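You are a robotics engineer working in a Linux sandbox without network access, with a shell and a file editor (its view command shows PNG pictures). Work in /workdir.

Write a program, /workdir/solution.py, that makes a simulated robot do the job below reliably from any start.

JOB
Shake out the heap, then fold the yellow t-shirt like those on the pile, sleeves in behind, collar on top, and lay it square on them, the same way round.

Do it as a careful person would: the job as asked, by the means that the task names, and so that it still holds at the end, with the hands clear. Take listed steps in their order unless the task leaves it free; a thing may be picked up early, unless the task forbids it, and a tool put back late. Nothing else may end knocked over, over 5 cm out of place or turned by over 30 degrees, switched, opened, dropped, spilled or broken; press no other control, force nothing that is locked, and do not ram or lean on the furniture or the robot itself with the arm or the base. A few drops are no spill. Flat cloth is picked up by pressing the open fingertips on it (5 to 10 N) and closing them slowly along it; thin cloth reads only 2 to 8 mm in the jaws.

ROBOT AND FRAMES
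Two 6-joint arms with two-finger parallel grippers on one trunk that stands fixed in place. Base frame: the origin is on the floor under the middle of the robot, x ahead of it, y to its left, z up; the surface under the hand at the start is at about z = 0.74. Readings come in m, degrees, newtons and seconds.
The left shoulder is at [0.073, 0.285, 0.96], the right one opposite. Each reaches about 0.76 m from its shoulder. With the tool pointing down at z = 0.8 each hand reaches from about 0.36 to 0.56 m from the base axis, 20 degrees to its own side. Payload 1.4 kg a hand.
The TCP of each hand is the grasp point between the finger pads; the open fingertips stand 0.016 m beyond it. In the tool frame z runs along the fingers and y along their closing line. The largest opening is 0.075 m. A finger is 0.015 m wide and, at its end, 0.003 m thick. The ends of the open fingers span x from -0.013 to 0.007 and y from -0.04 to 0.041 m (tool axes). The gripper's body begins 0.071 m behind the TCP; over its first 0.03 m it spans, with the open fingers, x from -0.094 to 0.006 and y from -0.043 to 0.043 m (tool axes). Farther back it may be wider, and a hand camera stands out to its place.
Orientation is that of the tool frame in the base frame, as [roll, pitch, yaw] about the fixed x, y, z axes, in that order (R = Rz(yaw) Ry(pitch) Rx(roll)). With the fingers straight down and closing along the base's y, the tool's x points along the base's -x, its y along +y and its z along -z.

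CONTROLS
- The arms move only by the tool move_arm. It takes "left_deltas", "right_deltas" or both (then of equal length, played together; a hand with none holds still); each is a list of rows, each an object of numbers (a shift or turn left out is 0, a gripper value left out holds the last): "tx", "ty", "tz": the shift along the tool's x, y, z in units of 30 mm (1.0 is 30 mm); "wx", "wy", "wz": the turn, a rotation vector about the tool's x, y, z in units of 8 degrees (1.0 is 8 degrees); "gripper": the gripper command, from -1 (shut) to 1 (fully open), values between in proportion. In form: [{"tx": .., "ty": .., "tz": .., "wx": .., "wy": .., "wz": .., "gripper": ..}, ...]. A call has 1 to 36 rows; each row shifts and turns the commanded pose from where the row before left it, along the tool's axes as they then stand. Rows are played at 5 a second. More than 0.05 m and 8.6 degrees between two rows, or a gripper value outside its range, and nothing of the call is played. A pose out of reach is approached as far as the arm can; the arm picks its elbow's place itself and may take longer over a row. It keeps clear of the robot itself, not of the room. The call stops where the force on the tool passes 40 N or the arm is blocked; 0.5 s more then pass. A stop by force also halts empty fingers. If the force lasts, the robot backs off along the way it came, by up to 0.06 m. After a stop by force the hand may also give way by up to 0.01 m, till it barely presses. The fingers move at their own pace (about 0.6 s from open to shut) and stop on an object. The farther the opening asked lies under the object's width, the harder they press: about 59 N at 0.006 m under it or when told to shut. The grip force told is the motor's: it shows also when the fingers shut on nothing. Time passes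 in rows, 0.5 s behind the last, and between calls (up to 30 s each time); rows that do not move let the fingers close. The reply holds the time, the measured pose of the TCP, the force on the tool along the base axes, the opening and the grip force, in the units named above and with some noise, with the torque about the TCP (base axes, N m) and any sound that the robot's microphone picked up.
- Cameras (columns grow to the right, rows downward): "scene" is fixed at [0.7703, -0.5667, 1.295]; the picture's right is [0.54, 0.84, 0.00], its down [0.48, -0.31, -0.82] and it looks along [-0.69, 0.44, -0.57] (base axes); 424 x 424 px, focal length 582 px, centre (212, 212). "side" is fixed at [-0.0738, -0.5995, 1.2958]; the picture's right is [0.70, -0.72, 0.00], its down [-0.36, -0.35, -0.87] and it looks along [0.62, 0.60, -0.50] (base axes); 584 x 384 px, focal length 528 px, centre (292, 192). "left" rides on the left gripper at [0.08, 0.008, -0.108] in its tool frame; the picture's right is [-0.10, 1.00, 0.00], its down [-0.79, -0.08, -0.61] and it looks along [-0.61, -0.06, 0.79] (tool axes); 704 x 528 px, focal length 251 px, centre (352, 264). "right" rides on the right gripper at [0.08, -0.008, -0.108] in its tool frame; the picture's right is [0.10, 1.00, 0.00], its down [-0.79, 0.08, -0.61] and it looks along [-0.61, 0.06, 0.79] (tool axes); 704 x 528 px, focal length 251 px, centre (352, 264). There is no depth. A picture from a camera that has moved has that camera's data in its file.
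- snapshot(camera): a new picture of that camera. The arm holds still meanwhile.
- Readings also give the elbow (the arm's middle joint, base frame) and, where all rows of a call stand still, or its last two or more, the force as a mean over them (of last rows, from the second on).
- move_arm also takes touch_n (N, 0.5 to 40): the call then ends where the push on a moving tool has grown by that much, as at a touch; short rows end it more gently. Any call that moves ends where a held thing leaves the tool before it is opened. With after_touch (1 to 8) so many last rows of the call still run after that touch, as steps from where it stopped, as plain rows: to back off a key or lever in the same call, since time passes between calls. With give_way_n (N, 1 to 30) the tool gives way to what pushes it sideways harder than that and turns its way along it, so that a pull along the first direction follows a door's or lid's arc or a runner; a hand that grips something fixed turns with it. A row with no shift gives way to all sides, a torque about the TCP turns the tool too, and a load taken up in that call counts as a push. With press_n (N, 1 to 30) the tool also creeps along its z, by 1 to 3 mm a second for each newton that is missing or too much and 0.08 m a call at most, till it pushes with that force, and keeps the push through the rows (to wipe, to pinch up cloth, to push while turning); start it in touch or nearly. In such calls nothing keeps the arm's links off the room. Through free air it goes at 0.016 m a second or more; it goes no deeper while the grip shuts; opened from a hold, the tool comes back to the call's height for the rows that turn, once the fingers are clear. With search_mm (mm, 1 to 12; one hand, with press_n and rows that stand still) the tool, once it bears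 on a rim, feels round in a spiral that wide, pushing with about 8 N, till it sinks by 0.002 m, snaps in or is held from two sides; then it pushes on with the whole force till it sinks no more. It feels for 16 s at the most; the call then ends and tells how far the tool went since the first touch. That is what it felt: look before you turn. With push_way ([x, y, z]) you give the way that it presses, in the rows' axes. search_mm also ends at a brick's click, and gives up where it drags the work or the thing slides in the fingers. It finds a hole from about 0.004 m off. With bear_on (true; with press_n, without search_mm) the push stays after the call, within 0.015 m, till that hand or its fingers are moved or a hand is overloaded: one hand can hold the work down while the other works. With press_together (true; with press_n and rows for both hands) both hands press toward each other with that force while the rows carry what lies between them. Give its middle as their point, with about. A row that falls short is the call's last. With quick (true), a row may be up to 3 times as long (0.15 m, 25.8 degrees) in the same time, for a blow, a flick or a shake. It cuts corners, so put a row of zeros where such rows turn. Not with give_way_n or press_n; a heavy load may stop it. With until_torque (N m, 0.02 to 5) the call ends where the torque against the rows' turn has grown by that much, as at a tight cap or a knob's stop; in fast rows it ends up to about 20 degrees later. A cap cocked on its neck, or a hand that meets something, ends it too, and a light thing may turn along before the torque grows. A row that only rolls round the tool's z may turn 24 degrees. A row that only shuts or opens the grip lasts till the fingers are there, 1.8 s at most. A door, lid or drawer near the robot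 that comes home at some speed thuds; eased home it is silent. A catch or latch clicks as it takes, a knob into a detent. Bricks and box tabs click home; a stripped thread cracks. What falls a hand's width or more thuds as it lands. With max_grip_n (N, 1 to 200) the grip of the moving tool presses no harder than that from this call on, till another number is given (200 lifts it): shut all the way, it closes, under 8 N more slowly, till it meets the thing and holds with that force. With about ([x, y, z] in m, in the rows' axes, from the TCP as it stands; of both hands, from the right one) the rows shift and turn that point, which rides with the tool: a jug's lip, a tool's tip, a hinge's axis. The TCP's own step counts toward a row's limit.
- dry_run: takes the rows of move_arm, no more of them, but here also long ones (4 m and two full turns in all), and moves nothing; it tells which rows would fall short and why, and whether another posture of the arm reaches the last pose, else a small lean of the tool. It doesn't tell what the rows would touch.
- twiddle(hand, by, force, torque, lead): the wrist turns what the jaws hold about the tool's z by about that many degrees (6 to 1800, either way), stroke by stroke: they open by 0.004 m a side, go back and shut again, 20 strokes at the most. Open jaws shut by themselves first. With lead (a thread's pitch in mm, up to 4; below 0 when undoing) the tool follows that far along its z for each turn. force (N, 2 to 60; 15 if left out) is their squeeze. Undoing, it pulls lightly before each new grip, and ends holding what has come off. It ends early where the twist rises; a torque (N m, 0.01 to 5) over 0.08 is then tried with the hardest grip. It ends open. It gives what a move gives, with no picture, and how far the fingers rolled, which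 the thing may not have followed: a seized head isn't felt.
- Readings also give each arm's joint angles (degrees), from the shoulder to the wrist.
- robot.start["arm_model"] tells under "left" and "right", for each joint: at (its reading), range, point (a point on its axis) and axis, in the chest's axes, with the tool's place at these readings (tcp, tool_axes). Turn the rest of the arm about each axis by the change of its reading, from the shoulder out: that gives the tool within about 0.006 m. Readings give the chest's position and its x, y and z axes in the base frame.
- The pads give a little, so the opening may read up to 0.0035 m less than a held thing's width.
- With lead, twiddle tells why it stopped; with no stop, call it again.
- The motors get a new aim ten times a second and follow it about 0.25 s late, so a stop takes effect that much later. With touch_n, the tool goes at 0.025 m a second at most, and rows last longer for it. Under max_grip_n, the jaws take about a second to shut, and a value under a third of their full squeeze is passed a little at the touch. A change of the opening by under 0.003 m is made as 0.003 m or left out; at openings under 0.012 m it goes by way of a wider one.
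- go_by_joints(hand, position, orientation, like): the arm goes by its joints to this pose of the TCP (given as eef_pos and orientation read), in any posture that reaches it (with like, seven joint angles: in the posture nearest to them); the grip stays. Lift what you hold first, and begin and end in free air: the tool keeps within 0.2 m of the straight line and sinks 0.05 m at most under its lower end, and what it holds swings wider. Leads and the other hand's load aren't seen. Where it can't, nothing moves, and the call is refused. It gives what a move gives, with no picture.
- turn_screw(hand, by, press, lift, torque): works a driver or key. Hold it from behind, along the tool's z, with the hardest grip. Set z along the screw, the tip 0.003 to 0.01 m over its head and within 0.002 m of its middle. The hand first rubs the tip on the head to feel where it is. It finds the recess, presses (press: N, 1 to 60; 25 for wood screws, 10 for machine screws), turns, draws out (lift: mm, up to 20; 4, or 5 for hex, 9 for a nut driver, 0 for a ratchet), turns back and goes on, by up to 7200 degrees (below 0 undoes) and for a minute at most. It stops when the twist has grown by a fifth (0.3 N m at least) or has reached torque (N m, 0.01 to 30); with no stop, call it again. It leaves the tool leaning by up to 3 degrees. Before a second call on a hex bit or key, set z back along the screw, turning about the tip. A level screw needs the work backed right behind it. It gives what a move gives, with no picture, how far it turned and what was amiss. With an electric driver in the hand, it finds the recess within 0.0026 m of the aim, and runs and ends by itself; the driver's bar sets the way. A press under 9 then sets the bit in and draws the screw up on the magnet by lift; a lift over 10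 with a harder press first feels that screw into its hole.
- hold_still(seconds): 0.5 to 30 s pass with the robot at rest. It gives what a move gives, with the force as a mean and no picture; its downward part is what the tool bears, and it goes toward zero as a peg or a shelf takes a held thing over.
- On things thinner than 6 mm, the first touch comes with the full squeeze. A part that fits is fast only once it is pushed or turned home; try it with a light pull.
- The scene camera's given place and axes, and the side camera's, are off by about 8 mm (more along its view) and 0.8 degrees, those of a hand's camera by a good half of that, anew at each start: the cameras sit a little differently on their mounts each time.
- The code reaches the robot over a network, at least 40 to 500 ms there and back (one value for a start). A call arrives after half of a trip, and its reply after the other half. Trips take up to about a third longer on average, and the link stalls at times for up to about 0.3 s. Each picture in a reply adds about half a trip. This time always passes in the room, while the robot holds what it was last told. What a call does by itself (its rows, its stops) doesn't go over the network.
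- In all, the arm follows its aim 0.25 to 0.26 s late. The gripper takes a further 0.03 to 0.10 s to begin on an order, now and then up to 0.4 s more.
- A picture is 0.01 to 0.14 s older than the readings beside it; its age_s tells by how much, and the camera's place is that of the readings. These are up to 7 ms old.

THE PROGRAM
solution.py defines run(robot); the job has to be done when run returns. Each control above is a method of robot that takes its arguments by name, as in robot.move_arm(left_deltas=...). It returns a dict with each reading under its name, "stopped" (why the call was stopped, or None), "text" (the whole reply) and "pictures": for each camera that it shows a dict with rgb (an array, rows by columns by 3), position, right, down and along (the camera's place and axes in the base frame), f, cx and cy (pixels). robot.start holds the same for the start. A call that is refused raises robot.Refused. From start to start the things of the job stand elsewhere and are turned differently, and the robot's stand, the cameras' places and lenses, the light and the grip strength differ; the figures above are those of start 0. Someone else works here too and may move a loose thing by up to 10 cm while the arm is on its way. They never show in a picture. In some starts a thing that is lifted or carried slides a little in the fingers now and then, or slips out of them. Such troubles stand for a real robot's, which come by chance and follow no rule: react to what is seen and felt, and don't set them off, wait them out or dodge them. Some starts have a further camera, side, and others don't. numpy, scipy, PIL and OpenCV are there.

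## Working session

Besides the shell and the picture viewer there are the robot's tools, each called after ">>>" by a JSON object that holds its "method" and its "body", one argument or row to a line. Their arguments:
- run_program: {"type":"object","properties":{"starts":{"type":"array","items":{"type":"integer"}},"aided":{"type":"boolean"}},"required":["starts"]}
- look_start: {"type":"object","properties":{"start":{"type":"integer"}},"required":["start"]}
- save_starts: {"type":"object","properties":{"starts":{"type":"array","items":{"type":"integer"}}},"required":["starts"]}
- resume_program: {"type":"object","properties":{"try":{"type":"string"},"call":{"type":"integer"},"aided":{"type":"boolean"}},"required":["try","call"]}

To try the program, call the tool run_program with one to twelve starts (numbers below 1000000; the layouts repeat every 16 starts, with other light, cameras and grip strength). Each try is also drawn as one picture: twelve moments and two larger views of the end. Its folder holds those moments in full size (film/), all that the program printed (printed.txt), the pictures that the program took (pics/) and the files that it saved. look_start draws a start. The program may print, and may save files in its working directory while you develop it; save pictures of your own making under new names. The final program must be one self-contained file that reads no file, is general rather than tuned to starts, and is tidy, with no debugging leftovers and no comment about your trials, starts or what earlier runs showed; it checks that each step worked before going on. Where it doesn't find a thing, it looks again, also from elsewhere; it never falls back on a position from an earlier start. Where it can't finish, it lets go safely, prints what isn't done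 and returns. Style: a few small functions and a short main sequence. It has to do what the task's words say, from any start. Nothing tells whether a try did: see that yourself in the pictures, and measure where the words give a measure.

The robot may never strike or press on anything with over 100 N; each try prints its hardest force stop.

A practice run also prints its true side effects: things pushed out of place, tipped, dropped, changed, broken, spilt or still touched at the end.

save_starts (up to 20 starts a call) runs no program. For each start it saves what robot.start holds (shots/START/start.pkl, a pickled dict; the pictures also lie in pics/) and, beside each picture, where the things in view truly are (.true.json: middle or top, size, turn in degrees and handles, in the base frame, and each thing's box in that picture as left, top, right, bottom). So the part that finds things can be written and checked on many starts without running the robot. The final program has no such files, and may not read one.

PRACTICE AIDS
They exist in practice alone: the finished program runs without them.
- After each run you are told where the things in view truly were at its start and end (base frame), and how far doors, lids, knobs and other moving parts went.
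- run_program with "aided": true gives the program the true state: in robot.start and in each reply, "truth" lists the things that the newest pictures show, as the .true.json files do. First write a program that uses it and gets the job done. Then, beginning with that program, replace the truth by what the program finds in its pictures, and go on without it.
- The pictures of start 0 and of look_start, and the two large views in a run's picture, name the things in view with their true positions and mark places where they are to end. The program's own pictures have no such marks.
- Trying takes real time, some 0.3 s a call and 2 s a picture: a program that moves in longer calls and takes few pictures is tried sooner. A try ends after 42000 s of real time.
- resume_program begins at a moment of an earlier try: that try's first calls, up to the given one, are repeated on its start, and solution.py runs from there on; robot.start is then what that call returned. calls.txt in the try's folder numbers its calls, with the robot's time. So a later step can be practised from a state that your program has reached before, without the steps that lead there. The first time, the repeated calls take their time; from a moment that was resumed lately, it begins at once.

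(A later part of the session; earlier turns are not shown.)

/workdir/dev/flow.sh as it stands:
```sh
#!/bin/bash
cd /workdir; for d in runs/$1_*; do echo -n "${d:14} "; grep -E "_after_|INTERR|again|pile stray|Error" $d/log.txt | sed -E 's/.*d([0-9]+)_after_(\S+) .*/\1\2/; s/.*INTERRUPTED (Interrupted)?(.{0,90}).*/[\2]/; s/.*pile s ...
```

```bash
cd /workdir; cat src/f_handle.py; cat dev/exp10.py dev/dbg.py; diff dev/src_ctx9/g_job.py src/g_job.py
```

```text
# ---------------------------------------------------------------- handling cloth

PINCH_OPENING, THINNEST = 0.03, 0.0006


def openings(hands, width):
    return {hand + "_opening": width for hand in hands}


def axes_at(poses):
    return {hand: tool_at(hand, joints_for(hand, pose))[1] for hand, pose in poses.items()}


def way_up(rig, scene, poses, heights):
    """Poses straight above these, turned no more than need be."""
    places, axes = {hand: flat(pose) for hand, pose in poses.items()}, axes_at(poses)
    floor, way = max(pose[2] for pose in poses.values()), [poses]
    for height in heights:
        way.append(postures(rig, scene, places, floor + height, axes, way[-1]))
    return way[1:]


def pushed_down(hand, pose, depth):
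    """The command that presses straight down on something at this pose, given the way the joints yield."""
    out = unit(flat(pose) - flat(SHOULDER[hand]))
    return pose - depth * np.array([0.45 * out.real, 0.45 * out.imag, 1, 90, 0, 0])


def pressing(rig, hand):
    """The command with which a hand that touches presses with about 6 N; an arm gives the more, the farther it reaches."""
    pose = rig.pose[hand]
    give = max(0.01, 0.085 * abs(flat(pose) - flat(SHOULDER[hand])) ** 2)
    return pushed_down(hand, pose, np.clip(give - (rig.true_tool(hand)[0][2] - pose[2]), 0, 0.025))


def levelled(rig, hand):
    """The present command, turned so that both fingertips bear alike."""
    closing = rig.true_tool(hand)[1][:, 1]
    back = Rotation.from_rotvec(np.clip(closing[2], -0.06, 0.06) * np.cross([0, 0, 1], closing)).as_matrix()
    return pose_of(hand, rig.pose[hand][:3], back @ axes_at(rig.pose)[hand])


def gather(rig, slides, opening, thickness):
    """Close the pressed fingertips along the cloth; spread it out and try again if too few layers came with it."""
    pressed = {hand: levelled(rig, hand) for hand in slides}

    def closed_to(width):
        sliding = {hand: pressed[hand] + (1 - width / opening) * slides[hand] for hand in slides}
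        return {**raised(sliding, 0.05 * width), **openings(slides, width), "rows": 2}

    for again in range(3):
        rig.move(*map(closed_to, [0.035, opening] if again else []), *map(closed_to, np.linspace(opening, 0.013, round(opening / 0.01))),
                 {**closed_to(0), "rows": 1}, {"rows": 2})
        LOG(rig, 'shut', [(h, rig.width(h)) for h in slides])
        if min(map(rig.width, slides)) >= thickness:
            return


def pinch(rig, scene, places, closing=None, turning=1, opening=PINCH_OPENING, inward=0, lean=0, height=TABLE, thickness=0):
    """Press the open fingertips on the cloth and close them along it; two hands may lean and slide toward each other."""
    wanted, ends, middle = {}, {}, np.mean(list(places.values()))
    for hand, place in places.items():
        natural, to_other = 1j * unit(place - flat(SHOULDER[hand])), unit(middle - place + 1e-9)
        way = closing or natural
        wanted[hand] = pointing(way * np.sign((way * np.sqrt(turning + 0j) / natural).real), lean * to_other)
        ends[hand] = place + inward * to_other
    poses = raised(postures(rig, scene, places, height - 0.008, wanted), 0.008)
    shut = postures(rig, scene, ends, height, axes_at(poses), poses) if inward else poses
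    top, *way_down = way_up(rig, scene, poses, (0.012, 0.04, 0.08, 0.12))[::-1]
    rig.move(*travel(rig, scene, top, opening), *way_down, {**{hand: pushed_down(hand, poses[hand], 0.009) for hand in places}, "rows": 2})
    LOG(rig, 'pressed', {h: (round((rig.true_tool(h)[0][2] - rig.pose[h][2]) * 1e3, 1), rig.reading[h + '_wrist_force'][2], poses[h].round(3).tolist()) for h in places})
    rig.move({hand: pressing(rig, hand) for hand in places})
    LOG(rig, 'level', {h: (round(73 * rig.true_tool(h)[1][2, 1], 1), rig.reading[h + '_wrist_force'][2]) for h in places})
    gather(rig, {hand: shut[hand] - poses[hand] for hand in places}, opening, thickness)
    rig.move(shut)
    check_hold(rig, places, 0.0012)


def check_hold(rig, hands, thinnest=THINNEST):
    if min(rig.width(hand) for hand in hands) < thinnest:
        raise Empty


def let_go(rig, scene, hands):
    """Open the fingers and lift them out of the cloth."""
    here = {hand: rig.pose[hand] for hand in hands}
    rig.move({**raised(here, 0.002), **openings(hands, PINCH_OPENING), "rows": 1}, {"rows": 2},
             *way_up(rig, scene, here, (0.015, 0.035, 0.07, 0.105, 0.14)))


def shake(rig, hands):
    top = {hand: rig.pose[hand] for hand in hands}
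    rig.move(*[raised(top, -0.11), {}, top, {}] * 2, quick=True)
    check_hold(rig, hands)


class Hold:
    """Both hands holding the cloth. Its way points across the line between them, with the left hand on the left."""

    def __init__(self, rig, scene):
        self.rig, self.scene, self.poses = rig, scene, rig.pose
        left, right = (flat(rig.pose[hand]) for hand in HANDS)
        self.middle, self.way, self.span = (left + right) / 2, unit(left - right) / 1j, abs(left - right)
        self.height, self.lean = rig.pose["right"][2], 0
        self.twist = {hand: unit(flat(axes[:, 1])) / self.way for hand, axes in axes_at(rig.pose).items()}
        self.sideways = dict.fromkeys(HANDS, 0)

    def lean_in(self, degrees):
        """From now on, point the fingers this much farther toward each other than they are."""
        for (hand, axes), side in zip(axes_at(self.poses).items(), (-1, 1)):
            self.sideways[hand] = np.degrees(np.arcsin((flat(axes[:, 2]) / self.way).imag)) + side * degrees

    def step(self, middle, way, height, lean=0):
        self.middle, self.way, self.height, self.lean = middle, way, height, lean
        places = {"left": middle + 0.5j * way * self.span, "right": middle - 0.5j * way * self.span}
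        wanted = {hand: pointing(way * self.twist[hand], way * (lean + 1j * self.sideways[hand])) for hand in HANDS}
        self.poses = postures(self.rig, self.scene, places, height, wanted, self.poses)
        return self.poses

    def steps(self, middle, way, height, lean=0, speed=0.22):
        """Steps of one row each along a straight line; they keep the span while the hands turn."""
        start, first, low, leaning = self.middle, self.way, self.height, self.lean
        angle = np.angle(way / first, deg=True)
        count = int(max(abs(angle) / 7, np.hypot(abs(middle - start), np.abs(height - low).max()) / (0.2 * speed))) + 1
        return [self.step(start + part * (middle - start), first * towards(part * angle), low + part * (height - low),
                          leaning + part * (lean - leaning)) for part in np.arange(1, count + 1) / count]

    def move(self, *steps, quick=False):
        self.rig.move(*steps, quick=quick)
        check_hold(self.rig, HANDS)

    def lift(self, middle, way, height):
        self.move(*self.steps(self.middle, self.way, self.height + 0.085), *self.steps(middle, way, height))

    def stretch(self, most, by=0.025):
        """Part the hands until the cloth between them is taut."""
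        while self.span < most:
            self.span += by
            self.move(self.step(self.middle, self.way, self.height))
            pull = flat(np.subtract(self.rig.reading["right_wrist_force"], self.rig.reading["left_wrist_force"])) / 2
            reached = abs(flat(self.rig.true_tool("left")[0] - self.rig.true_tool("right")[0]))
            LOG(self.rig, 'stretch', round(self.span, 3), round(reached, 3), round((pull / self.way).imag, 1))
            if (pull / self.way).imag > 3:
                self.span = reached - 0.003
                self.move(self.step(self.middle, self.way, self.height))
                return

    def lay(self, place, above, *path):
        """Draw the hanging cloth down onto the table so that it trails behind the hands, by way of (ahead, height) points."""
        self.move(*self.steps(place.at(above[0]), place.way, TABLE + above[1]), {"rows": 2})
        self.move(*(step for ahead, height, speed in path for step in self.steps(place.at(ahead), place.way, TABLE + height, 20 - 45 * height, speed)))
        PEEK(self.rig, 'low')
        let_go(self.rig, self.scene, HANDS)


def take(rig, scene, left, right, **manner):
    pinch(rig, scene, {"left": left, "right": right}, **manner)
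    return Hold(rig, scene)


def back_off(rig, scene):
    """Move the hands up, apart and toward the middle of their reach."""
    places = {hand: flat(pose) + np.clip(0.35 - pose[0], -0.03, 0.03) + 0.04j * (hand == "left") for hand, pose in rig.pose.items()}
    heights = [pose[2] + np.clip(1.1 - pose[2], -0.03, 0.12) for pose in rig.pose.values()]
    rig.move(postures(rig, scene, places, heights, axes_at(rig.pose), rig.pose))


def put_down(rig, scene):
    """Lower whatever hangs from the hands onto the free table, and let go."""
    holding = [hand for hand in HANDS if THINNEST <= rig.width(hand) < 0.012 and rig.pose[hand][2] > TABLE + 0.12][-1:]
    rig.move({**openings(set(HANDS) - set(holding), 0.04), "rows": 1}, {"rows": 2})
    back_off(rig, scene)
    for hand in holding:
        free = scene.best_place(0.12 + 0.15 * towards(np.arange(0, 360, 45)), 0, dict.fromkeys(HANDS, 0.12), 0.15 - 0.1j).at(0.12)
        rig.move(*travel(rig, scene, {other: PARKED[other] for other in HANDS if other != hand}, 0.04))
        rig.move({hand: [*rig.pose[hand][:2], TABLE + 0.5, 50, 0, 0]}, {hand: [free.real + 0.03, free.imag - 0.06, TABLE + 0.5, 60, 0, 0]},
                 {hand: [free.real, free.imag + 0.03, TABLE + 0.06, 35, 0, 0]})
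        let_go(rig, scene, holding)
def ENOUGH(rig, step): return rig.reading['t'] > dict(fold_onto_pile=1150, fold_sides=1090, lay_flat=1030, spread_by_sleeves=980, take_off_pile=700, shake_out=850)[step.__name__]
def PAT(rig, scene):
    for a, us in ((-0.19, (0.055, 0, -0.055)), (-0.16, (0.04, -0.04)), (-0.07, (0.05, -0.05))):
        for u in us:
            pose = postures(rig, scene, {"left": scene.pile.at(a + 1j * u)}, PILE_TOP + 0.008, {"left": pointing(1j * scene.pile.way)})
            up, = way_up(rig, scene, pose, (0.06,))
            rig.move(*travel(rig, scene, up, 0.03), {**pose, "speed": 0.1}, {"rows": 3})
            LOG(rig, 'pat', a, u, rig.true_tool('left')[0][2].round(3), rig.reading['left_wrist_force'])
            rig.move(up)
        rig.robot.snapshot(camera='left'); LOG(rig, 'pattop', TRUTH[0] and TRUTH[0]['top_z'])
    scene.look(rig); DUMP(rig, 'after_pat', scene.views)
def run(robot):
    rig = RIG[0] = Rig(Spy(robot)); scene = Scene()
    try:
        calibrate(rig); ok = work(rig, scene); print(ok)
        if ok: PAT(rig, scene)
    except Exception as e:
        LOG(rig, traceback.format_exc()); print(repr(e)[:150])


# ================= dev only
import pickle, time, traceback, os
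LOGF = open('log.txt', 'w', buffering=1); T0 = time.time(); DUMPN = [0]; TRUTH = [None]; RIG = [None]; CALLF = open('calls.pkl', 'wb')
np.set_printoptions(precision=3, suppress=True, linewidth=170)
def LOG(rig, *a): print(('%6.1f %5.0f ' % (rig.reading['t'], time.time() - T0) + ' '.join(map(str, a))).replace('np.float64', ''), file=LOGF)
def tshirt(r):
    for t in r.get('truth') or []:
        if t['name'].startswith('yellow'): return t
class Spy:
    def __init__(s, robot): s.r = robot; s.n = 0
    def __getattr__(s, k):
        v = getattr(s.r, k)
        if k in ('start', 'Refused'): return v
        def f(**kw):
            out = v(**kw); s.n += 1; TRUTH[0] = tshirt(out) or TRUTH[0]
            if k != 'snapshot':
                pickle.dump((s.n, k, kw, {a: b for a, b in out.items() if a != 'pictures'}, dict(RIG[0].command), dict(RIG[0].pose)), CALLF); CALLF.flush()
            return out
        return f
def DUMP(rig, tag, views=(), fixed=False):
    DUMPN[0] += 1; name = 'd%02d_%s' % (DUMPN[0], tag); ims = []
    if fixed:
        for c in ('scene', 'side'):
            try: s = rig.robot.snapshot(camera=c); cv2.imwrite(name + '_' + c + '.jpg', s['pictures'][c]['rgb'][..., ::-1])
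            except Exception: pass
    t = TRUTH[0]
    if views: pickle.dump(dict(views=[(cv2.imencode('.png', v.rgb)[1],) + tuple(v[1:]) for v in views], truth=t, errors=rig.errors, mount=rig.mount, pose=rig.pose), open(name + '.pkl', 'wb'))
    LOG(rig, name, 'call', rig.robot.n, *(('open', t['lies_open'], 'own', t['own_corners'], 'neck', t['neck'], 'top', t['top_z']) if t else ()))
V = {}
import glob, re
def calls_of(d):
    fh = open(d + '/calls.pkl', 'rb'); L = []
    try:
        while 1: L.append(pickle.load(fh))
    except Exception: return L
def load_dump(f):
    d = pickle.load(open(f, 'rb')); d['views'] = [View(cv2.imdecode(v[0], 1), *v[1:]) for v in d['views']]; return d
def resumed(rig):
    """Rebuild rig and scene at the moment that was resumed."""
    st = rig.robot.start; here = os.path.basename(os.getcwd()); k = re.search(r'start(\d+)', here).group(1)
    for d in sorted(glob.glob('/workdir/runs/*_start' + k + '*')):
        if d.endswith(here) or not os.path.exists(d + '/calls.pkl'): continue
        c = [c for c in calls_of(d) if len(c) > 5 and abs(c[3]['t'] - st['t']) < 0.15 and np.abs(np.subtract(c[3]['left_eef_pos'] + c[3]['right_eef_pos'], list(st['left_eef_pos']) + list(st['right_eef_pos']))).max() < 0.002]
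        if c: break
    else: raise RuntimeError('no such moment %s %s' % (st['t'], here))
    c = c[0]; rig.command, rig.pose = c[4], c[5]; scene = Scene(); fresh = False
    rig.opening = {h: (c[2][h + '_deltas'][-1]['gripper'] + 1) * .0375 for h in HANDS}
    if os.path.exists(d + '/scene0.pkl'): scene, rig.errors, rig.mount = (lambda s, e, m: ((scene.__dict__.update(s), scene)[1], e, m))(*pickle.load(open(d + '/scene0.pkl', 'rb')))
    for line in open(d + '/log.txt'):
        m = re.search(r'(d\d+_after\S*) call (\d+)', line)
        if m and int(m.group(2)) <= c[0] + 1:
            D = load_dump(d + '/' + m.group(1) + '.pkl'); rig.errors, rig.mount = D['errors'], D['mount']; scene.find(D['views']); scene.map_free_room(); fresh = int(m.group(2)) == c[0] + 1; TRUTH[0] = D['truth']
    pickle.dump((dict(bare=scene.bare, pile=scene.pile and tuple(scene.pile)), rig.errors, rig.mount), open('scene0.pkl', 'wb'))
    if type(scene.pile) is tuple: scene.pile = Fit(*scene.pile)
    LOG(rig, 'resumed', d, c[0], fresh)
    if not fresh: scene.look(rig)
    return scene
def variant(table):
    n = int(os.path.basename(os.getcwd())[:3]); V.update(table.get(n, {})); return n
NAMES = dict(shake_out='shake', spread_by_sleeves='sleeves', lay_flat='flat', fold_sides='sides', fold_onto_pile='pile', take_off_pile='off')
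def PEEK(rig, tag):
    if not V.get('peek'): return
    DUMPN[0] += 1
    for c in ('left', 'right', 'scene', 'side'):
        try: cv2.imwrite('p%02d_%s_%s.jpg' % (DUMPN[0], tag, c), rig.robot.snapshot(camera=c)['pictures'][c]['rgb'][..., ::-1])
        except Exception: pass
    WHERE(rig, tag, False)
def WHERE(rig, tag, snap=True):
    if snap: rig.robot.snapshot(camera='right')
    l, r = (rig.true_tool(h)[0] for h in HANDS); t = TRUTH[0]; w = unit(flat(l - r)) / 1j
    f = lambda p: (lambda o: '(%d,%d,%d)' % (1e3 * o.real, 1e3 * o.imag, 1e3 * (p[2] - (l + r)[2] / 2)))((flat(p) - flat(l + r) / 2) / w)
< truncated lines 272-333 >
....shirt, lambda points: read_map(thin, points) + 3 * side * (points * towards(70 * failed)).imag
<                    - 20 * scene.awkward("right", points), 0.018)
---
>     first = corner(scene.shirt, lambda points: read_map(thin, points) - 4 * abs(points - (sleeve or points)) - 20 * scene.awkward("right", points)
>                    + 3 * failed * (points / towards(120 * failed)).real, 0.018)
47,62c62,78
<     rig.move(raised({"right": rig.pose["right"]}, 0.04), {"right": [0.37, y - 0.15, 1.05, 25, 0, 0], "speed": 0.35},
<              {"right": [0.35, y - 0.1, 1.385, 82, 0, 0], "speed": 0.4}, quick=True)
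<     shake(rig, ["right"])
<     rig.move({"right": [0.36, y, TABLE + 0.52, 60, 0, 0]},
<              {"right": [0.34, y - 0.33, TABLE + 0.2, 30, 0, 0], "left": [0.27, y + 0.04, 0.985, 5, 0, 30]})
<     take_trailing_end(rig, scene, "left", 1j)
<     rig.move({"right_opening": WIDE_OPEN, "rows": 1}, {"right": [0.25, -0.58, 1.0, 10, 0, 0], **raised({"left": rig.pose["left"]}, 0.15)})
<     rig.move({"left": [0.32, -0.2, 1.4, 85, 0, 0], "speed": 0.4}, quick=True)
<     shake(rig, ["left"])
<     rig.move({"left": [0.32, -0.3, TABLE + 0.53, 75, 0, 0]}, {"left": [0.34, -0.02, TABLE + 0.27, 45, 0, 0]},
<              {"right": [0.26, -0.36, 0.985, 5, 0, 0]})
<     take_trailing_end(rig, scene, "right", -1j)
<     hold = Hold(rig, scene)
<     hold.span = 0.38
<     hold.move(raised({"right": rig.pose["right"]}, 0.1), hold.step(place.at(0.16), place.way, TABLE + 0.46))
<     hold.stretch(0.6)
---
>     long_enough = 0.485
>     for tries_left in range(5, -1, -1):
>         length = hang_and_trail(rig, scene, y)
>         LOG(rig, 'length', round(length, 3))
>         if tries_left and length < long_enough:
>             change_ends(rig, scene, y + length - 0.53)
>             long_enough = 0.485
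>             continue
>         take_trailing_end(rig, scene, "left")
>         hold = Hold(rig, scene)
>         hold.span = 0.38
>         hold.move(*way_up(rig, scene, {"left": rig.pose["left"]}, (0.05, 0.1)), hold.step(place.at(0.16), place.way, TABLE + 0.46))
>         hold.stretch(0.6)
>         if hold.span > 0.475 or not tries_left:
>             break
>         rig.move({"right": [0.37, y - 0.15, 1.25, 50, 0, 0]}, {"left_opening": WIDE_OPEN, "rows": 1}, {"left": PARKED["left"]})
>         long_enough += 0.04
67,71c83,86
< def spread_by_sleeves(rig, scene, failed, left, right, side):
<     """Take one sleeve's end and the other shoulder, and lay the shirt out with its hem toward the robot."""
<     hem = np.array([0.155j, -0.155j]) - 0.04j * side
<     place = scene.best_place([*hem, 0.33 - 0.25j, 0.33 + 0.23j], 5,
<                              {"left": [hem[0] - 0.04, hem[0] + 0.02j, 0.26 + 0.24j], "right": [hem[1] - 0.04, 0.3 - 0.25j]}, 0.28 + 0.19j)
---
> def spread_by_sleeves(rig, scene, failed, left, right):
>     """Take the left sleeve's end and the other shoulder, and lay the shirt out with its hem toward the robot."""
>     place = scene.best_place([0.115j, -0.195j, 0.33 - 0.25j, 0.33 + 0.23j], 5,
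>                              {"left": [-0.04 + 0.115j, 0.02 + 0.16j, 0.26 + 0.24j], "right": [-0.04 - 0.195j, 0.3 - 0.25j]}, 0.28 + 0.19j)
79,87c94,97
< def handiest(scene, hand, places):
<     """The first of these places that is easy to pinch, else the least awkward."""
<     return places[np.maximum(scene.awkward(hand, np.array(places)) + 0.002 * np.arange(len(places)), 0.015).argmin()]
< 
< 
< def hem_corner(scene, hand, hem, inset):
<     """A place on the hem, half a pinch or more in from its corner on this hand's side."""
<     side = np.sign(hem.way.real) * (1 if hand == "left" else -1)
<     end, outward = hem.at(HEM_END.real + 1j * side * HEM_END.imag), hem.way * unit(1j * side - 1)
---
> def hem_corner(scene, hand, hem):
>     """A place on the hem, half a pinch in from its corner on this hand's side, or more if the pile is in the way."""
>     side = 1j if hand == "left" else -1j
>     end, outward = hem.at(HEM_END.real + side * HEM_END.imag), hem.way * unit(side - 1)
89,90c99,103
<     return handiest(scene, hand, [scene.edge_from(hand, scene.on_cloth(tip + hem.way * (0.02 - 1j * side * along)), -hem.way)
<                                   + inset * hem.way for along in np.arange(0.016, 0.05, 0.008)])
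---
>     for along in np.arange(0.016, 0.05, 0.004):
>         place = scene.edge_from(hand, scene.on_cloth(tip + hem.way * (0.02 - side * along)), -hem.way) + 0.01 * hem.way
>         if read_map(scene.to_pile, place) > 0.028:
>             break
>     return place
95,96c108,109
<     shape = [-0.01 + 0.155j, -0.01 - 0.155j, 0.2 - 0.17j, 0.28 - 0.23j, 0.4 - 0.15j, 0.4 + 0.12j, 0.28 + 0.17j]
<     place = scene.best_place(shape, 0, {"left": [0.145j, 0.09j], "right": [-0.145j, 0.38 + 0.09j]}, 0.41 + 0.15j)
---
>     shape = [-0.01 + 0.155j, -0.01 - 0.155j, 0.2 - 0.17j, 0.28 - 0.23j, 0.39 - 0.15j, 0.425 - 0.08j, 0.425 + 0.08j, 0.28 + 0.17j]
>     place = scene.best_place(shape, 0, {"left": [0.01 + 0.145j, 0.015 + 0.09j], "right": [0.01 - 0.145j, 0.38 + 0.09j]}, 0.41 + 0.15j)
108c121
<     hem = scene.edge_from("left", left + (right - left) / 4, -shirt.way) + (np.arange(V.get('hi', 0.02), 0.08, 0.002) + 0.02 * failed) * shirt.way
---
>     hem = scene.edge_from("left", left + (right - left) / 4, -shirt.way) + (np.arange(0.02, 0.08, 0.002) + 0.02 * failed) * shirt.way
110c123
<     shoulder = scene.edge_from("right", shirt.at(-0.12 + 1j * V.get('su', 0.083)), shirt.way) - (0.012 + 0.005 * failed) * shirt.way
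---
>     shoulder = scene.edge_from("right", shirt.at(-0.12 + 1j * 0.083), shirt.way) - (0.012 + 0.005 * failed) * shirt.way
115c128
<     hold.stretch(hold.span + V.get('as', 0.035), 0.012)
---
>     hold.stretch(hold.span + 0.035, 0.012)
121c134
<     half = np.array(V.get('half', [0.076, 0.077]))
---
>     half = np.array([0.076, 0.077])
132,135c145,148
<     middle, aside = (left + right) / 2, 1j * strip.way * (max(abs(left - right) / 2 - V.get('inset', 0.03), 0.053) + 0.005 * failed)
<     hold = take(rig, scene, middle + aside, middle - aside, closing=strip.way, turning=pile.way / strip.way, opening=opening, lean=V.get('lean', 32))
<     hold.span += V.get('more', 0.004)
<     hold.lean_in(V.get('in', 6))
---
>     middle, aside = (left + right) / 2, 1j * strip.way * (max(abs(left - right) / 2 - 0.03, 0.053) + 0.005 * failed)
>     hold = take(rig, scene, middle + aside, middle - aside, closing=strip.way, turning=pile.way / strip.way, opening=opening, lean=32, thickness=0.0058)
>     hold.span += 0.004
>     hold.lean_in(6)
138c151
<     hold.move(*hold.steps(pile.at(0.01), pile.way, PILE_TOP + length + 0.03, 0, 0.15))
---
>     hold.move(*hold.steps(pile.at(0.015), pile.way, PILE_TOP + length + 0.03, 0, 0.15))
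141,144c154,156
<     if V.get('try'): TRYHANG(rig, hold)
<     hold.move(*hold.steps(pile.at(0.01), pile.way, PILE_TOP + length + 0.005, 0, 0.06),
<               *hold.steps(pile.at(0.025 - length), pile.way, PILE_TOP + 0.04, 15, 0.13),
<               *hold.steps(pile.at(0.005 - length), pile.way, PILE_TOP + 0.018, 15, 0.06))
---
>     hold.move(*hold.steps(pile.at(0.015), pile.way, PILE_TOP + length + 0.005, 0, 0.06),
>               *hold.steps(pile.at(0.031 - length), pile.way, PILE_TOP + 0.04, 15, 0.13),
>               *hold.steps(pile.at(0.011 - length), pile.way, PILE_TOP + 0.018, 15, 0.06))
164,166c176,181
< def neat(scene, cloth):
<     """Whether the shirt covers the pile's outline and no more, with the collar's front showing in the middle."""
<     uncovered = pink(scene.at_height(PILE_TOP - 0.007)) & (scene.to_pile > 0.005) & (scene.to_pile < 0.15)
---
> def neat(scene, cloth, leeway):
>     """Whether the shirt has the pile's edges and size, with nothing sticking out and the collar's front in the middle."""
>     edge = scene.pile.own(outline(cloth)[0]) + HALF_LENGTH / 2
>     beyond = np.array([[edge.real.max(), edge.imag.max()], [-edge.real.min(), -edge.imag.min()]]) - PILE_SIZE / 2
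>     body = cv2.morphologyEx(np.uint8(cloth), cv2.MORPH_OPEN, disc(0.04)) > 0
>     uncovered = pink(scene.at_height(PILE_TOP - 0.007)) & (scene.to_pile < 0.15)
168,170c183,185
<     LOG(RIG[0], 'pile stray %.3f uncovered %.4f neck %.3f' % (stray(outline(cloth), scene.pile, FOLDED), area(uncovered), darkness), np.round(scene.pile.own(centre), 3))
<     return (stray(outline(cloth), scene.pile, FOLDED) < V.get('neat', 0.02) and area(uncovered) < 0.002
<             and darkness > 0.037 and abs(scene.pile.own(centre).imag) < 0.025)
---
>     worst = max(abs(beyond).max(), abs(beyond.sum(0)).max(), abs(scene.pile.own(centre).imag), stray(outline(cloth), scene.pile, FOLDED) - 0.006)
>     LOG(RIG[0], 'pile stray %.3f uncovered %.4f neck %.3f out %.3f' % (worst, area(uncovered), darkness, distance_to(body)[cloth].max()), np.round(scene.pile.own(centre), 3), beyond.ravel())
>     return worst < leeway and distance_to(body)[cloth].max() < 0.015 and area(uncovered) < 0.002 and darkness > 0.037
173,177c188,193
< def sleeve_grips(scene, top, side):
<     """The handiest places at the end of this side's sleeve and on the other shoulder, the left one first."""
<     cuff, shoulder = np.linspace(SLEEVE_END, CUFF_END, 6) - 0.005 - 0.016j, np.linspace(SHOULDER_END, NECK, 6)[:4].conj() - 0.017
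<     lines = (cuff, shoulder) if side > 0 else (shoulder.conj(), cuff.conj())
<     return [handiest(scene, hand, [scene.on_cloth(place) for place in top.at(line)]) for hand, line in zip(HANDS, lines)]
---
> def sleeve_grips(scene, top):
>     """The handiest places at the end of the left sleeve and on the other shoulder, the outer ones first."""
>     lines = np.linspace(SLEEVE_END, CUFF_END, 6) - 0.005 - 0.016j, np.linspace(SHOULDER_END, NECK, 6)[:4].conj() - 0.017
>     for hand, line in zip(HANDS, lines):
>         places = np.array([scene.on_cloth(place) for place in top.at(line)])
>         yield places[np.maximum(scene.awkward(hand, places) + 0.002 * np.arange(len(places)), 0.015).argmin()]
181c197
<     return all(scene.awkward(hand, place) < 0.045 for hand, place in zip(HANDS, grips))
---
>     return all(scene.awkward(hand, place) < 0.05 for hand, place in zip(HANDS, grips))
184,192c200,205
< def possible_steps(scene):
<     """The steps that suit the way the shirt lies on the table, the one nearest to the end first."""
<     edge = outline(scene.shirt)
<     strip, whole, near_hem = (match(edge, pattern, (-54, 55)) for pattern in (STRIP, FLAT, HEM))
<     far_hem = match(edge, HEM, (130, 240))
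<     top, side = max((match(edge, LEFT_TOP, (-80, 40)), 1), (match(edge, RIGHT_TOP, (10, 100)), -1), (whole, 1), (strip, 0),
<                     key=lambda one: one[0].share)
<     LOG(RIG[0], 'area %.3f' % area(scene.shirt), *('%s %.2f %d' % (n, f.share, np.angle(f.way, deg=True)) for n, f in dict(whole=whole, near=near_hem, far=far_hem, top=top).items()), 'stray %.3f' % stray(edge, strip, STRIP))
<     collar = scene.collar(top) or area(scene.shirt) > 0.11 and scene.collar(whole)
---
> def possible_steps(scene, done):
>     """The steps that suit the way the shirt lies after those done since its shaking, the one nearest to the end first."""
>     edge, size = outline(scene.shirt), area(scene.shirt)
>     strip, whole, hem = (match(edge, pattern, (-54, 55)) for pattern in (STRIP, FLAT, HEM))
>     top, other_top = match(edge, LEFT_TOP, (-80, 40)), match(edge, RIGHT_TOP, (10, 100))
>     LOG(RIG[0], 'area %.3f' % area(scene.shirt), *('%s %.2f %d' % (n, f.share, np.angle(f.way, deg=True)) for n, f in dict(whole=whole, near=hem, far=strip, top=top, other=other_top).items()), 'stray %.3f' % stray(edge, strip, STRIP))
195,205c208,222
<     if collar and area(scene.shirt) > 0.105 and near_hem.share > 0.6:
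<         LOG(RIG[0], 'own', np.round(near_hem.own(collar), 3))
<         if abs(near_hem.own(collar).real) < 0.028 and abs(near_hem.own(collar).imag) < 0.06:
<             yield fold_sides, Fit(collar, unit(collar - near_hem.at(HEM_END.real)), 1)
<     if collar and side and top.share > 0.6 and handy(scene, sleeve_grips(scene, top, side)):
<         yield spread_by_sleeves, *sleeve_grips(scene, top, side), side
<     hem, inset = max((near_hem, 0.01), (far_hem, 0.004), key=lambda one: one[0].share)
<     grips = [hem_corner(scene, hand, hem, inset) for hand in HANDS]
<     if hem.share > 0.73 and (collar or top.share < hem.share) and handy(scene, grips):
<         yield lay_flat, *grips, hem.way
<     yield shake_out, -1 if collar else 1
---
> 
>     collar = size > 0.105 and (scene.collar(whole) or scene.collar(hem))
>     share, slack = (0.7, 0.025) if done.count(lay_flat) > 1 else (0.78, 0.014)
>     if collar and whole.share > share and hem.share > share - 0.08 and abs(hem.own(collar).real) < slack and abs(hem.own(collar).imag) < 0.05:
>         yield fold_sides, Fit(collar, unit(collar - hem.at(HEM_END.real)), 1)
> 
>     upper, sleeve = (top, SLEEVE_END) if top.share > other_top.share - 0.05 else (other_top, SLEEVE_END.conjugate())
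>     face_up = collar or spread_by_sleeves in done and whole.share < 0.78 or upper.share > 0.62 and scene.collar(upper)
>     corners, sleeves = [hem_corner(scene, hand, hem) for hand in HANDS], list(sleeve_grips(scene, top))
>     just_spread = spread_by_sleeves in done[-1:]
>     if face_up and size > 0.076 and hem.share > (0.6 if just_spread else 0.85) and handy(scene, corners):
>         yield lay_flat, *corners, hem.way
>     if face_up and (upper is top or collar) and top.share > 0.62 and fold_sides not in done and not just_spread and handy(scene, sleeves):
>         yield spread_by_sleeves, *sleeves
>     yield shake_out, upper.at(SLEEVE_END.conjugate() if face_up else SLEEVE_END if upper.share > 0.71 else sleeve)
210,211d226
<     if not done and not failed:
<         return shake_out, 0
214,216c229,233
<         return None if neat(scene, cloth) else (take_off_pile, cloth)
<     return next(step for step in possible_steps(scene) if step[0] is shake_out
<                 or (step[0] not in done[-1:] and done[-6:].count(step[0]) < 3 and failed.count(step[0]) < 3))
---
>         return None if neat(scene, cloth, 0.016 + 0.003 * min(done.count(fold_onto_pile), 3)) else (take_off_pile, cloth)
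>     since = list(itertools.takewhile(lambda step: step is not shake_out, done[::-1]))[::-1]
>     if not done or take_off_pile in since:
>         return shake_out, None
>     return next(step for step in possible_steps(scene, since) if step[0] is shake_out or max(since.count(step[0]), failed.count(step[0])) < 3)
219a237
>     """Look, do the step that suits what is seen, and look again; return whether the shirt ends square on the pile."""
229,230c247,248
<             if step is None:
<                 return True
---
>             if step is None or step[0] is take_off_pile and done.count(fold_onto_pile) >= 4:
>                 return step is None
```

```bash
cd /workdir; cp -r src dev/src_047; sh dev/flow.sh 047; grep -v -E "pressed|level|stretch" runs/047_start68/log.txt | cut -c1-170 | head -70
```

```text
64 01None 04shake 06shake 07sleeves 08flat 09flat 10sides 11pile (0.024) 12off [('stopped in row 8 (right hand): the held thing left the tool; the commanded pose is now t] 13shake! 17shake 21shake 23shake  876.8  8798 
65 01None 08shake 10shake 16shake 17sleeves 18flat 19sleeves 20flat 21sides 22pile (0.014) 23pat  981.9  9673 
66 01None 03shake 04sleeves 05flat 06sides 07pile (0.015) 08pat  335.8  3341 
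67 01None 04shake 05sleeves 06flat 07sides 08pile (0.014) 09pat  432.9  4311 
68 01None 08shake [('out of reach')] 15shake! [('a hand did not get to its place')] 22shake! 28shake 35shake 1022.6 10632 
69 01None [Empty()] 02shake! 08shake 11shake 13shake 14sleeves 15flat 16sleeves 17flat 18sides 19pile (0.011) 20pat  868.3  8680 
70 01None 03shake 04sleeves 05flat 06sides 07pile (0.013) 08pat  332.1  3206 
71 01None 04shake 05sleeves 06flat 07sides 08pile (0.013) 09pat  350.7  3675 
72 01None 04shake 08shake 10shake 15shake 17shake 18sleeves 19flat 20sides 21pile (0.017) 22pat  813.7  8316 
73 01None + 06shake 07sleeves 08flat 09sides 10pile (0.014) 11pat  435.2  4490 
74 01None 05shake 12shake 13sleeves 14flat 15sides 16pile (0.022) 17off 19shake 23shake [('stopped in row 8 (right hand): the held thing left the tool; the commanded pose is now t] 24sleeves! 25sleeves 26flat 1081.8 10946 
75 01None 03shake 04sleeves 05flat 06sides 07pile (0.015) 08pat  381.0  3663 
  19.4    31 cal 1345
  30.4    40 d01_after_None call 28 open 0.18 own [[0.318, -0.351, 0.741], [0.368, -0.331, 0.742], [0.478, -0.348, 0.741], [0.322, -0.416, 0.741]] neck [0.392, -0.358, 0.
  44.5   177 shut [('right', 0.0044)]
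  54.4   396 length 0.444
  60.7   482 d02_tip call 41 open 0.37 own [[0.367, -0.242, 0.752], [0.296, -0.45, 0.741], [0.321, -0.66, 0.749], [0.291, -0.311, 0.741]] neck [0.303, -0.489, 0.746] top 
  67.5   571 shut [('right', 0.002)]
  77.2   712 length 0.5
  77.2   717 d03_tip call 50 open 0.24 own [[0.354, -0.498, 0.945], [0.278, -0.37, 0.742], [0.423, -0.218, 0.741], [0.315, -0.4, 0.741]] neck [0.341, -0.219, 0.776] top 0
  93.4  1043 shut [('left', 0.0042)]
 114.2  1258 length 0.532
 114.2  1260 d04_tip call 66 open 0.29 own [[0.354, -0.498, 0.947], [0.263, -0.38, 0.755], [0.439, -0.197, 0.741], [0.303, -0.383, 0.741]] neck [0.289, -0.236, 0.742] top
 126.5  1393 shut [('left', 0.005)]
 147.7  1585 length 0.548
 154.6  1623 d05_tip call 86 open 0.32 own [[0.326, -0.613, 0.754], [0.266, -0.351, 0.763], [0.373, -0.199, 0.741], [0.293, -0.372, 0.741]] neck [0.312, -0.221, 0.747] to
 165.6  1723 shut [('right', 0.005)]
 176.1  1844 length 0.476
 182.9  1927 d06_tip call 98 open 0.33 own [[0.387, -0.248, 0.746], [0.379, -0.389, 0.742], [0.361, -0.588, 0.741], [0.262, -0.311, 0.755]] neck [0.327, -0.529, 0.764] to
 194.3  2100 shut [('right', 0.0052)]
 204.4  2251 length 0.452
 204.4  2254 d07_tip call 107 open 0.23 own [[0.336, -0.548, 0.901], [0.378, -0.498, 0.766], [0.405, -0.285, 0.751], [0.402, -0.342, 0.752]] neck [0.313, -0.26, 0.755] to
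 212.0  2401 shut [('left', 0.0044)]
 241.9  2714 d08_after_shake call 124 open 0.5 own [[0.461, -0.491, 0.743], [0.518, -0.44, 0.742], [0.43, -0.138, 0.742], [0.359, -0.167, 0.756]] neck [0.232, -0.161, 0.7
 241.9  2714 area 0.068 whole 0.37 -56 near 0.70 31 far 0.65 -58 top 0.45 -34 other 0.64 58 stray 0.059
 241.9  2714 neckline [0.057 0.043 0.075]
 256.4  2826 shut [('right', 0.002)]
 266.4  2957 length 0.53
 266.4  2960 d09_tip call 134 open 0.29 own [[0.394, -0.45, 0.767], [0.365, -0.523, 0.928], [0.29, -0.345, 0.757], [0.333, -0.274, 0.741]] neck [0.344, -0.205, 0.742] top
 278.0  3156 shut [('left', 0.0034)]
 300.1  3444 length 0.538
 300.1  3448 d10_tip call 150 open 0.28 own [[0.401, -0.478, 0.742], [0.365, -0.523, 0.924], [0.367, -0.367, 0.741], [0.328, -0.254, 0.741]] neck [0.346, -0.232, 0.742] t
 311.7  3655 shut [('left', 0.0046)]
 333.7  3946 length 0.526
 340.4  4004 d11_tip call 170 open 0.37 own [[0.397, -0.486, 0.742], [0.298, -0.597, 0.743], [0.351, -0.368, 0.741], [0.312, -0.252, 0.741]] neck [0.35, -0.249, 0.742] to
 347.5  4074 shut [('right', 0.0046)]
 357.3  4209 length 0.416
 363.7  4278 d12_tip call 182 open 0.32 own [[0.334, -0.3, 0.76], [0.365, -0.277, 0.746], [0.339, -0.345, 0.772], [0.309, -0.507, 0.773]] neck [0.306, -0.596, 0.77] top 0
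 375.1  4470 shut [('right', 0.0032)]
 384.6  4609 length 0.456
 391.1  4674 d13_tip call 194 open 0.34 own [[0.275, -0.624, 0.744], [0.302, -0.616, 0.752], [0.343, -0.397, 0.741], [0.312, -0.416, 0.741]] neck [0.4, -0.243, 0.747] top
 398.3  4779 shut [('right', 0.0043)]
 408.1  4933 length 0.37
 408.1  4935 d14_tip call 203 open 0.22 own [[0.389, -0.345, 0.742], [0.345, -0.399, 0.742], [0.392, -0.5, 0.743], [0.287, -0.412, 0.77]] neck [0.359, -0.51, 0.948] top 0
 408.1  4935 strained False [0.31-0.356j] 0.732 277 6.7 [51.135  0.104  0.145]
 408.1  4935 INTERRUPTED Interrupted('out of reach')
 433.6  5114 d15_after_shake! call 213 open 0.21 own [[0.378, -0.259, 0.744], [0.35, -0.301, 0.741], [0.382, -0.23, 0.741], [0.263, -0.241, 0.741]] neck [0.343, -0.169, 0
 433.6  5115 area 0.027 whole 0.30 -19 near 0.37 7 far 0.30 -19 top 0.50 -40 other 0.53 15 stray 0.243
 448.9  5227 shut [('right', 0.0046)]
 458.9  5363 length 0.418
 465.4  5430 d16_tip call 226 open 0.3 own [[0.369, -0.315, 0.742], [0.389, -0.333, 0.771], [0.365, -0.604, 0.762], [0.246, -0.327, 0.763]] neck [0.315, -0.541, 0.792] to
 477.3  5573 shut [('right', 0.0049)]
 487.1  5687 length 0.392
 493.7  5748 d17_tip call 238 open 0.26 own [[0.341, -0.623, 0.745], [0.406, -0.436, 0.742], [0.42, -0.358, 0.741], [0.284, -0.406, 0.743]] neck [0.331, -0.348, 0.753] to
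 504.8  5909 shut [('right', 0.0044)]
 514.7  6041 length 0.384
 521.1  6118 d18_tip call 250 open 0.3 own [[0.269, -0.363, 0.742], [0.287, -0.557, 0.742], [0.346, -0.643, 0.741], [0.324, -0.425, 0.752]] neck [0.42, -0.519, 0.746] top
 526.9  6163 shut [('right', 0.0026)]
 537.2  6260 length 0.398
 543.8  6306 d19_tip call 262 open 0.27 own [[0.285, -0.586, 0.742], [0.439, -0.393, 0.786], [0.305, -0.341, 0.741], [0.421, -0.434, 0.741]] neck [0.361, -0.353, 0.765] t
 555.1  6486 shut [('right', 0.0032)]
 565.0  6620 length 0.452
 571.7  6675 d20_tip call 274 open 0.27 own [[0.368, -0.3, 0.741], [0.397, -0.397, 0.741], [0.316, -0.615, 0.75], [0.39, -0.279, 0.741]] neck [0.388, -0.464, 0.742] top 0
 582.9  6819 shut [('right', 0.004)]
 592.7  6935 length 0.414
 592.7  6938 d21_tip call 283 open 0.21 own [[0.355, -0.328, 0.763], [0.304, -0.308, 0.742], [0.428, -0.34, 0.741], [0.369, -0.489, 0.946]] neck [0.375, -0.405, 0.782] to
 597.8  7012 INTERRUPTED Interrupted('a hand did not get to its place')
 626.1  7202 d22_after_shake! call 298 open 0.2 own [[0.354, -0.218, 0.742], [0.316, -0.229, 0.742], [0.432, -0.272, 0.741], [0.317, -0.131, 0.741]] neck [0.388, -0.254, 
 626.1  7202 area 0.026 whole 0.27 -46 near 0.38 13 far 0.27 -46 top 0.39 -12 other 0.46 48 stray 0.228
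 643.9  7377 shut [('right', 0.0061)]
 654.4  7526 length 0.38
 660.7  7577 d23_tip call 311 open 0.31 own [[0.288, -0.43, 0.742], [0.288, -0.539, 0.741], [0.299, -0.6, 0.741], [0.3, -0.341, 0.75]] neck [0.415, -0.541, 0.742] top 0.8
```

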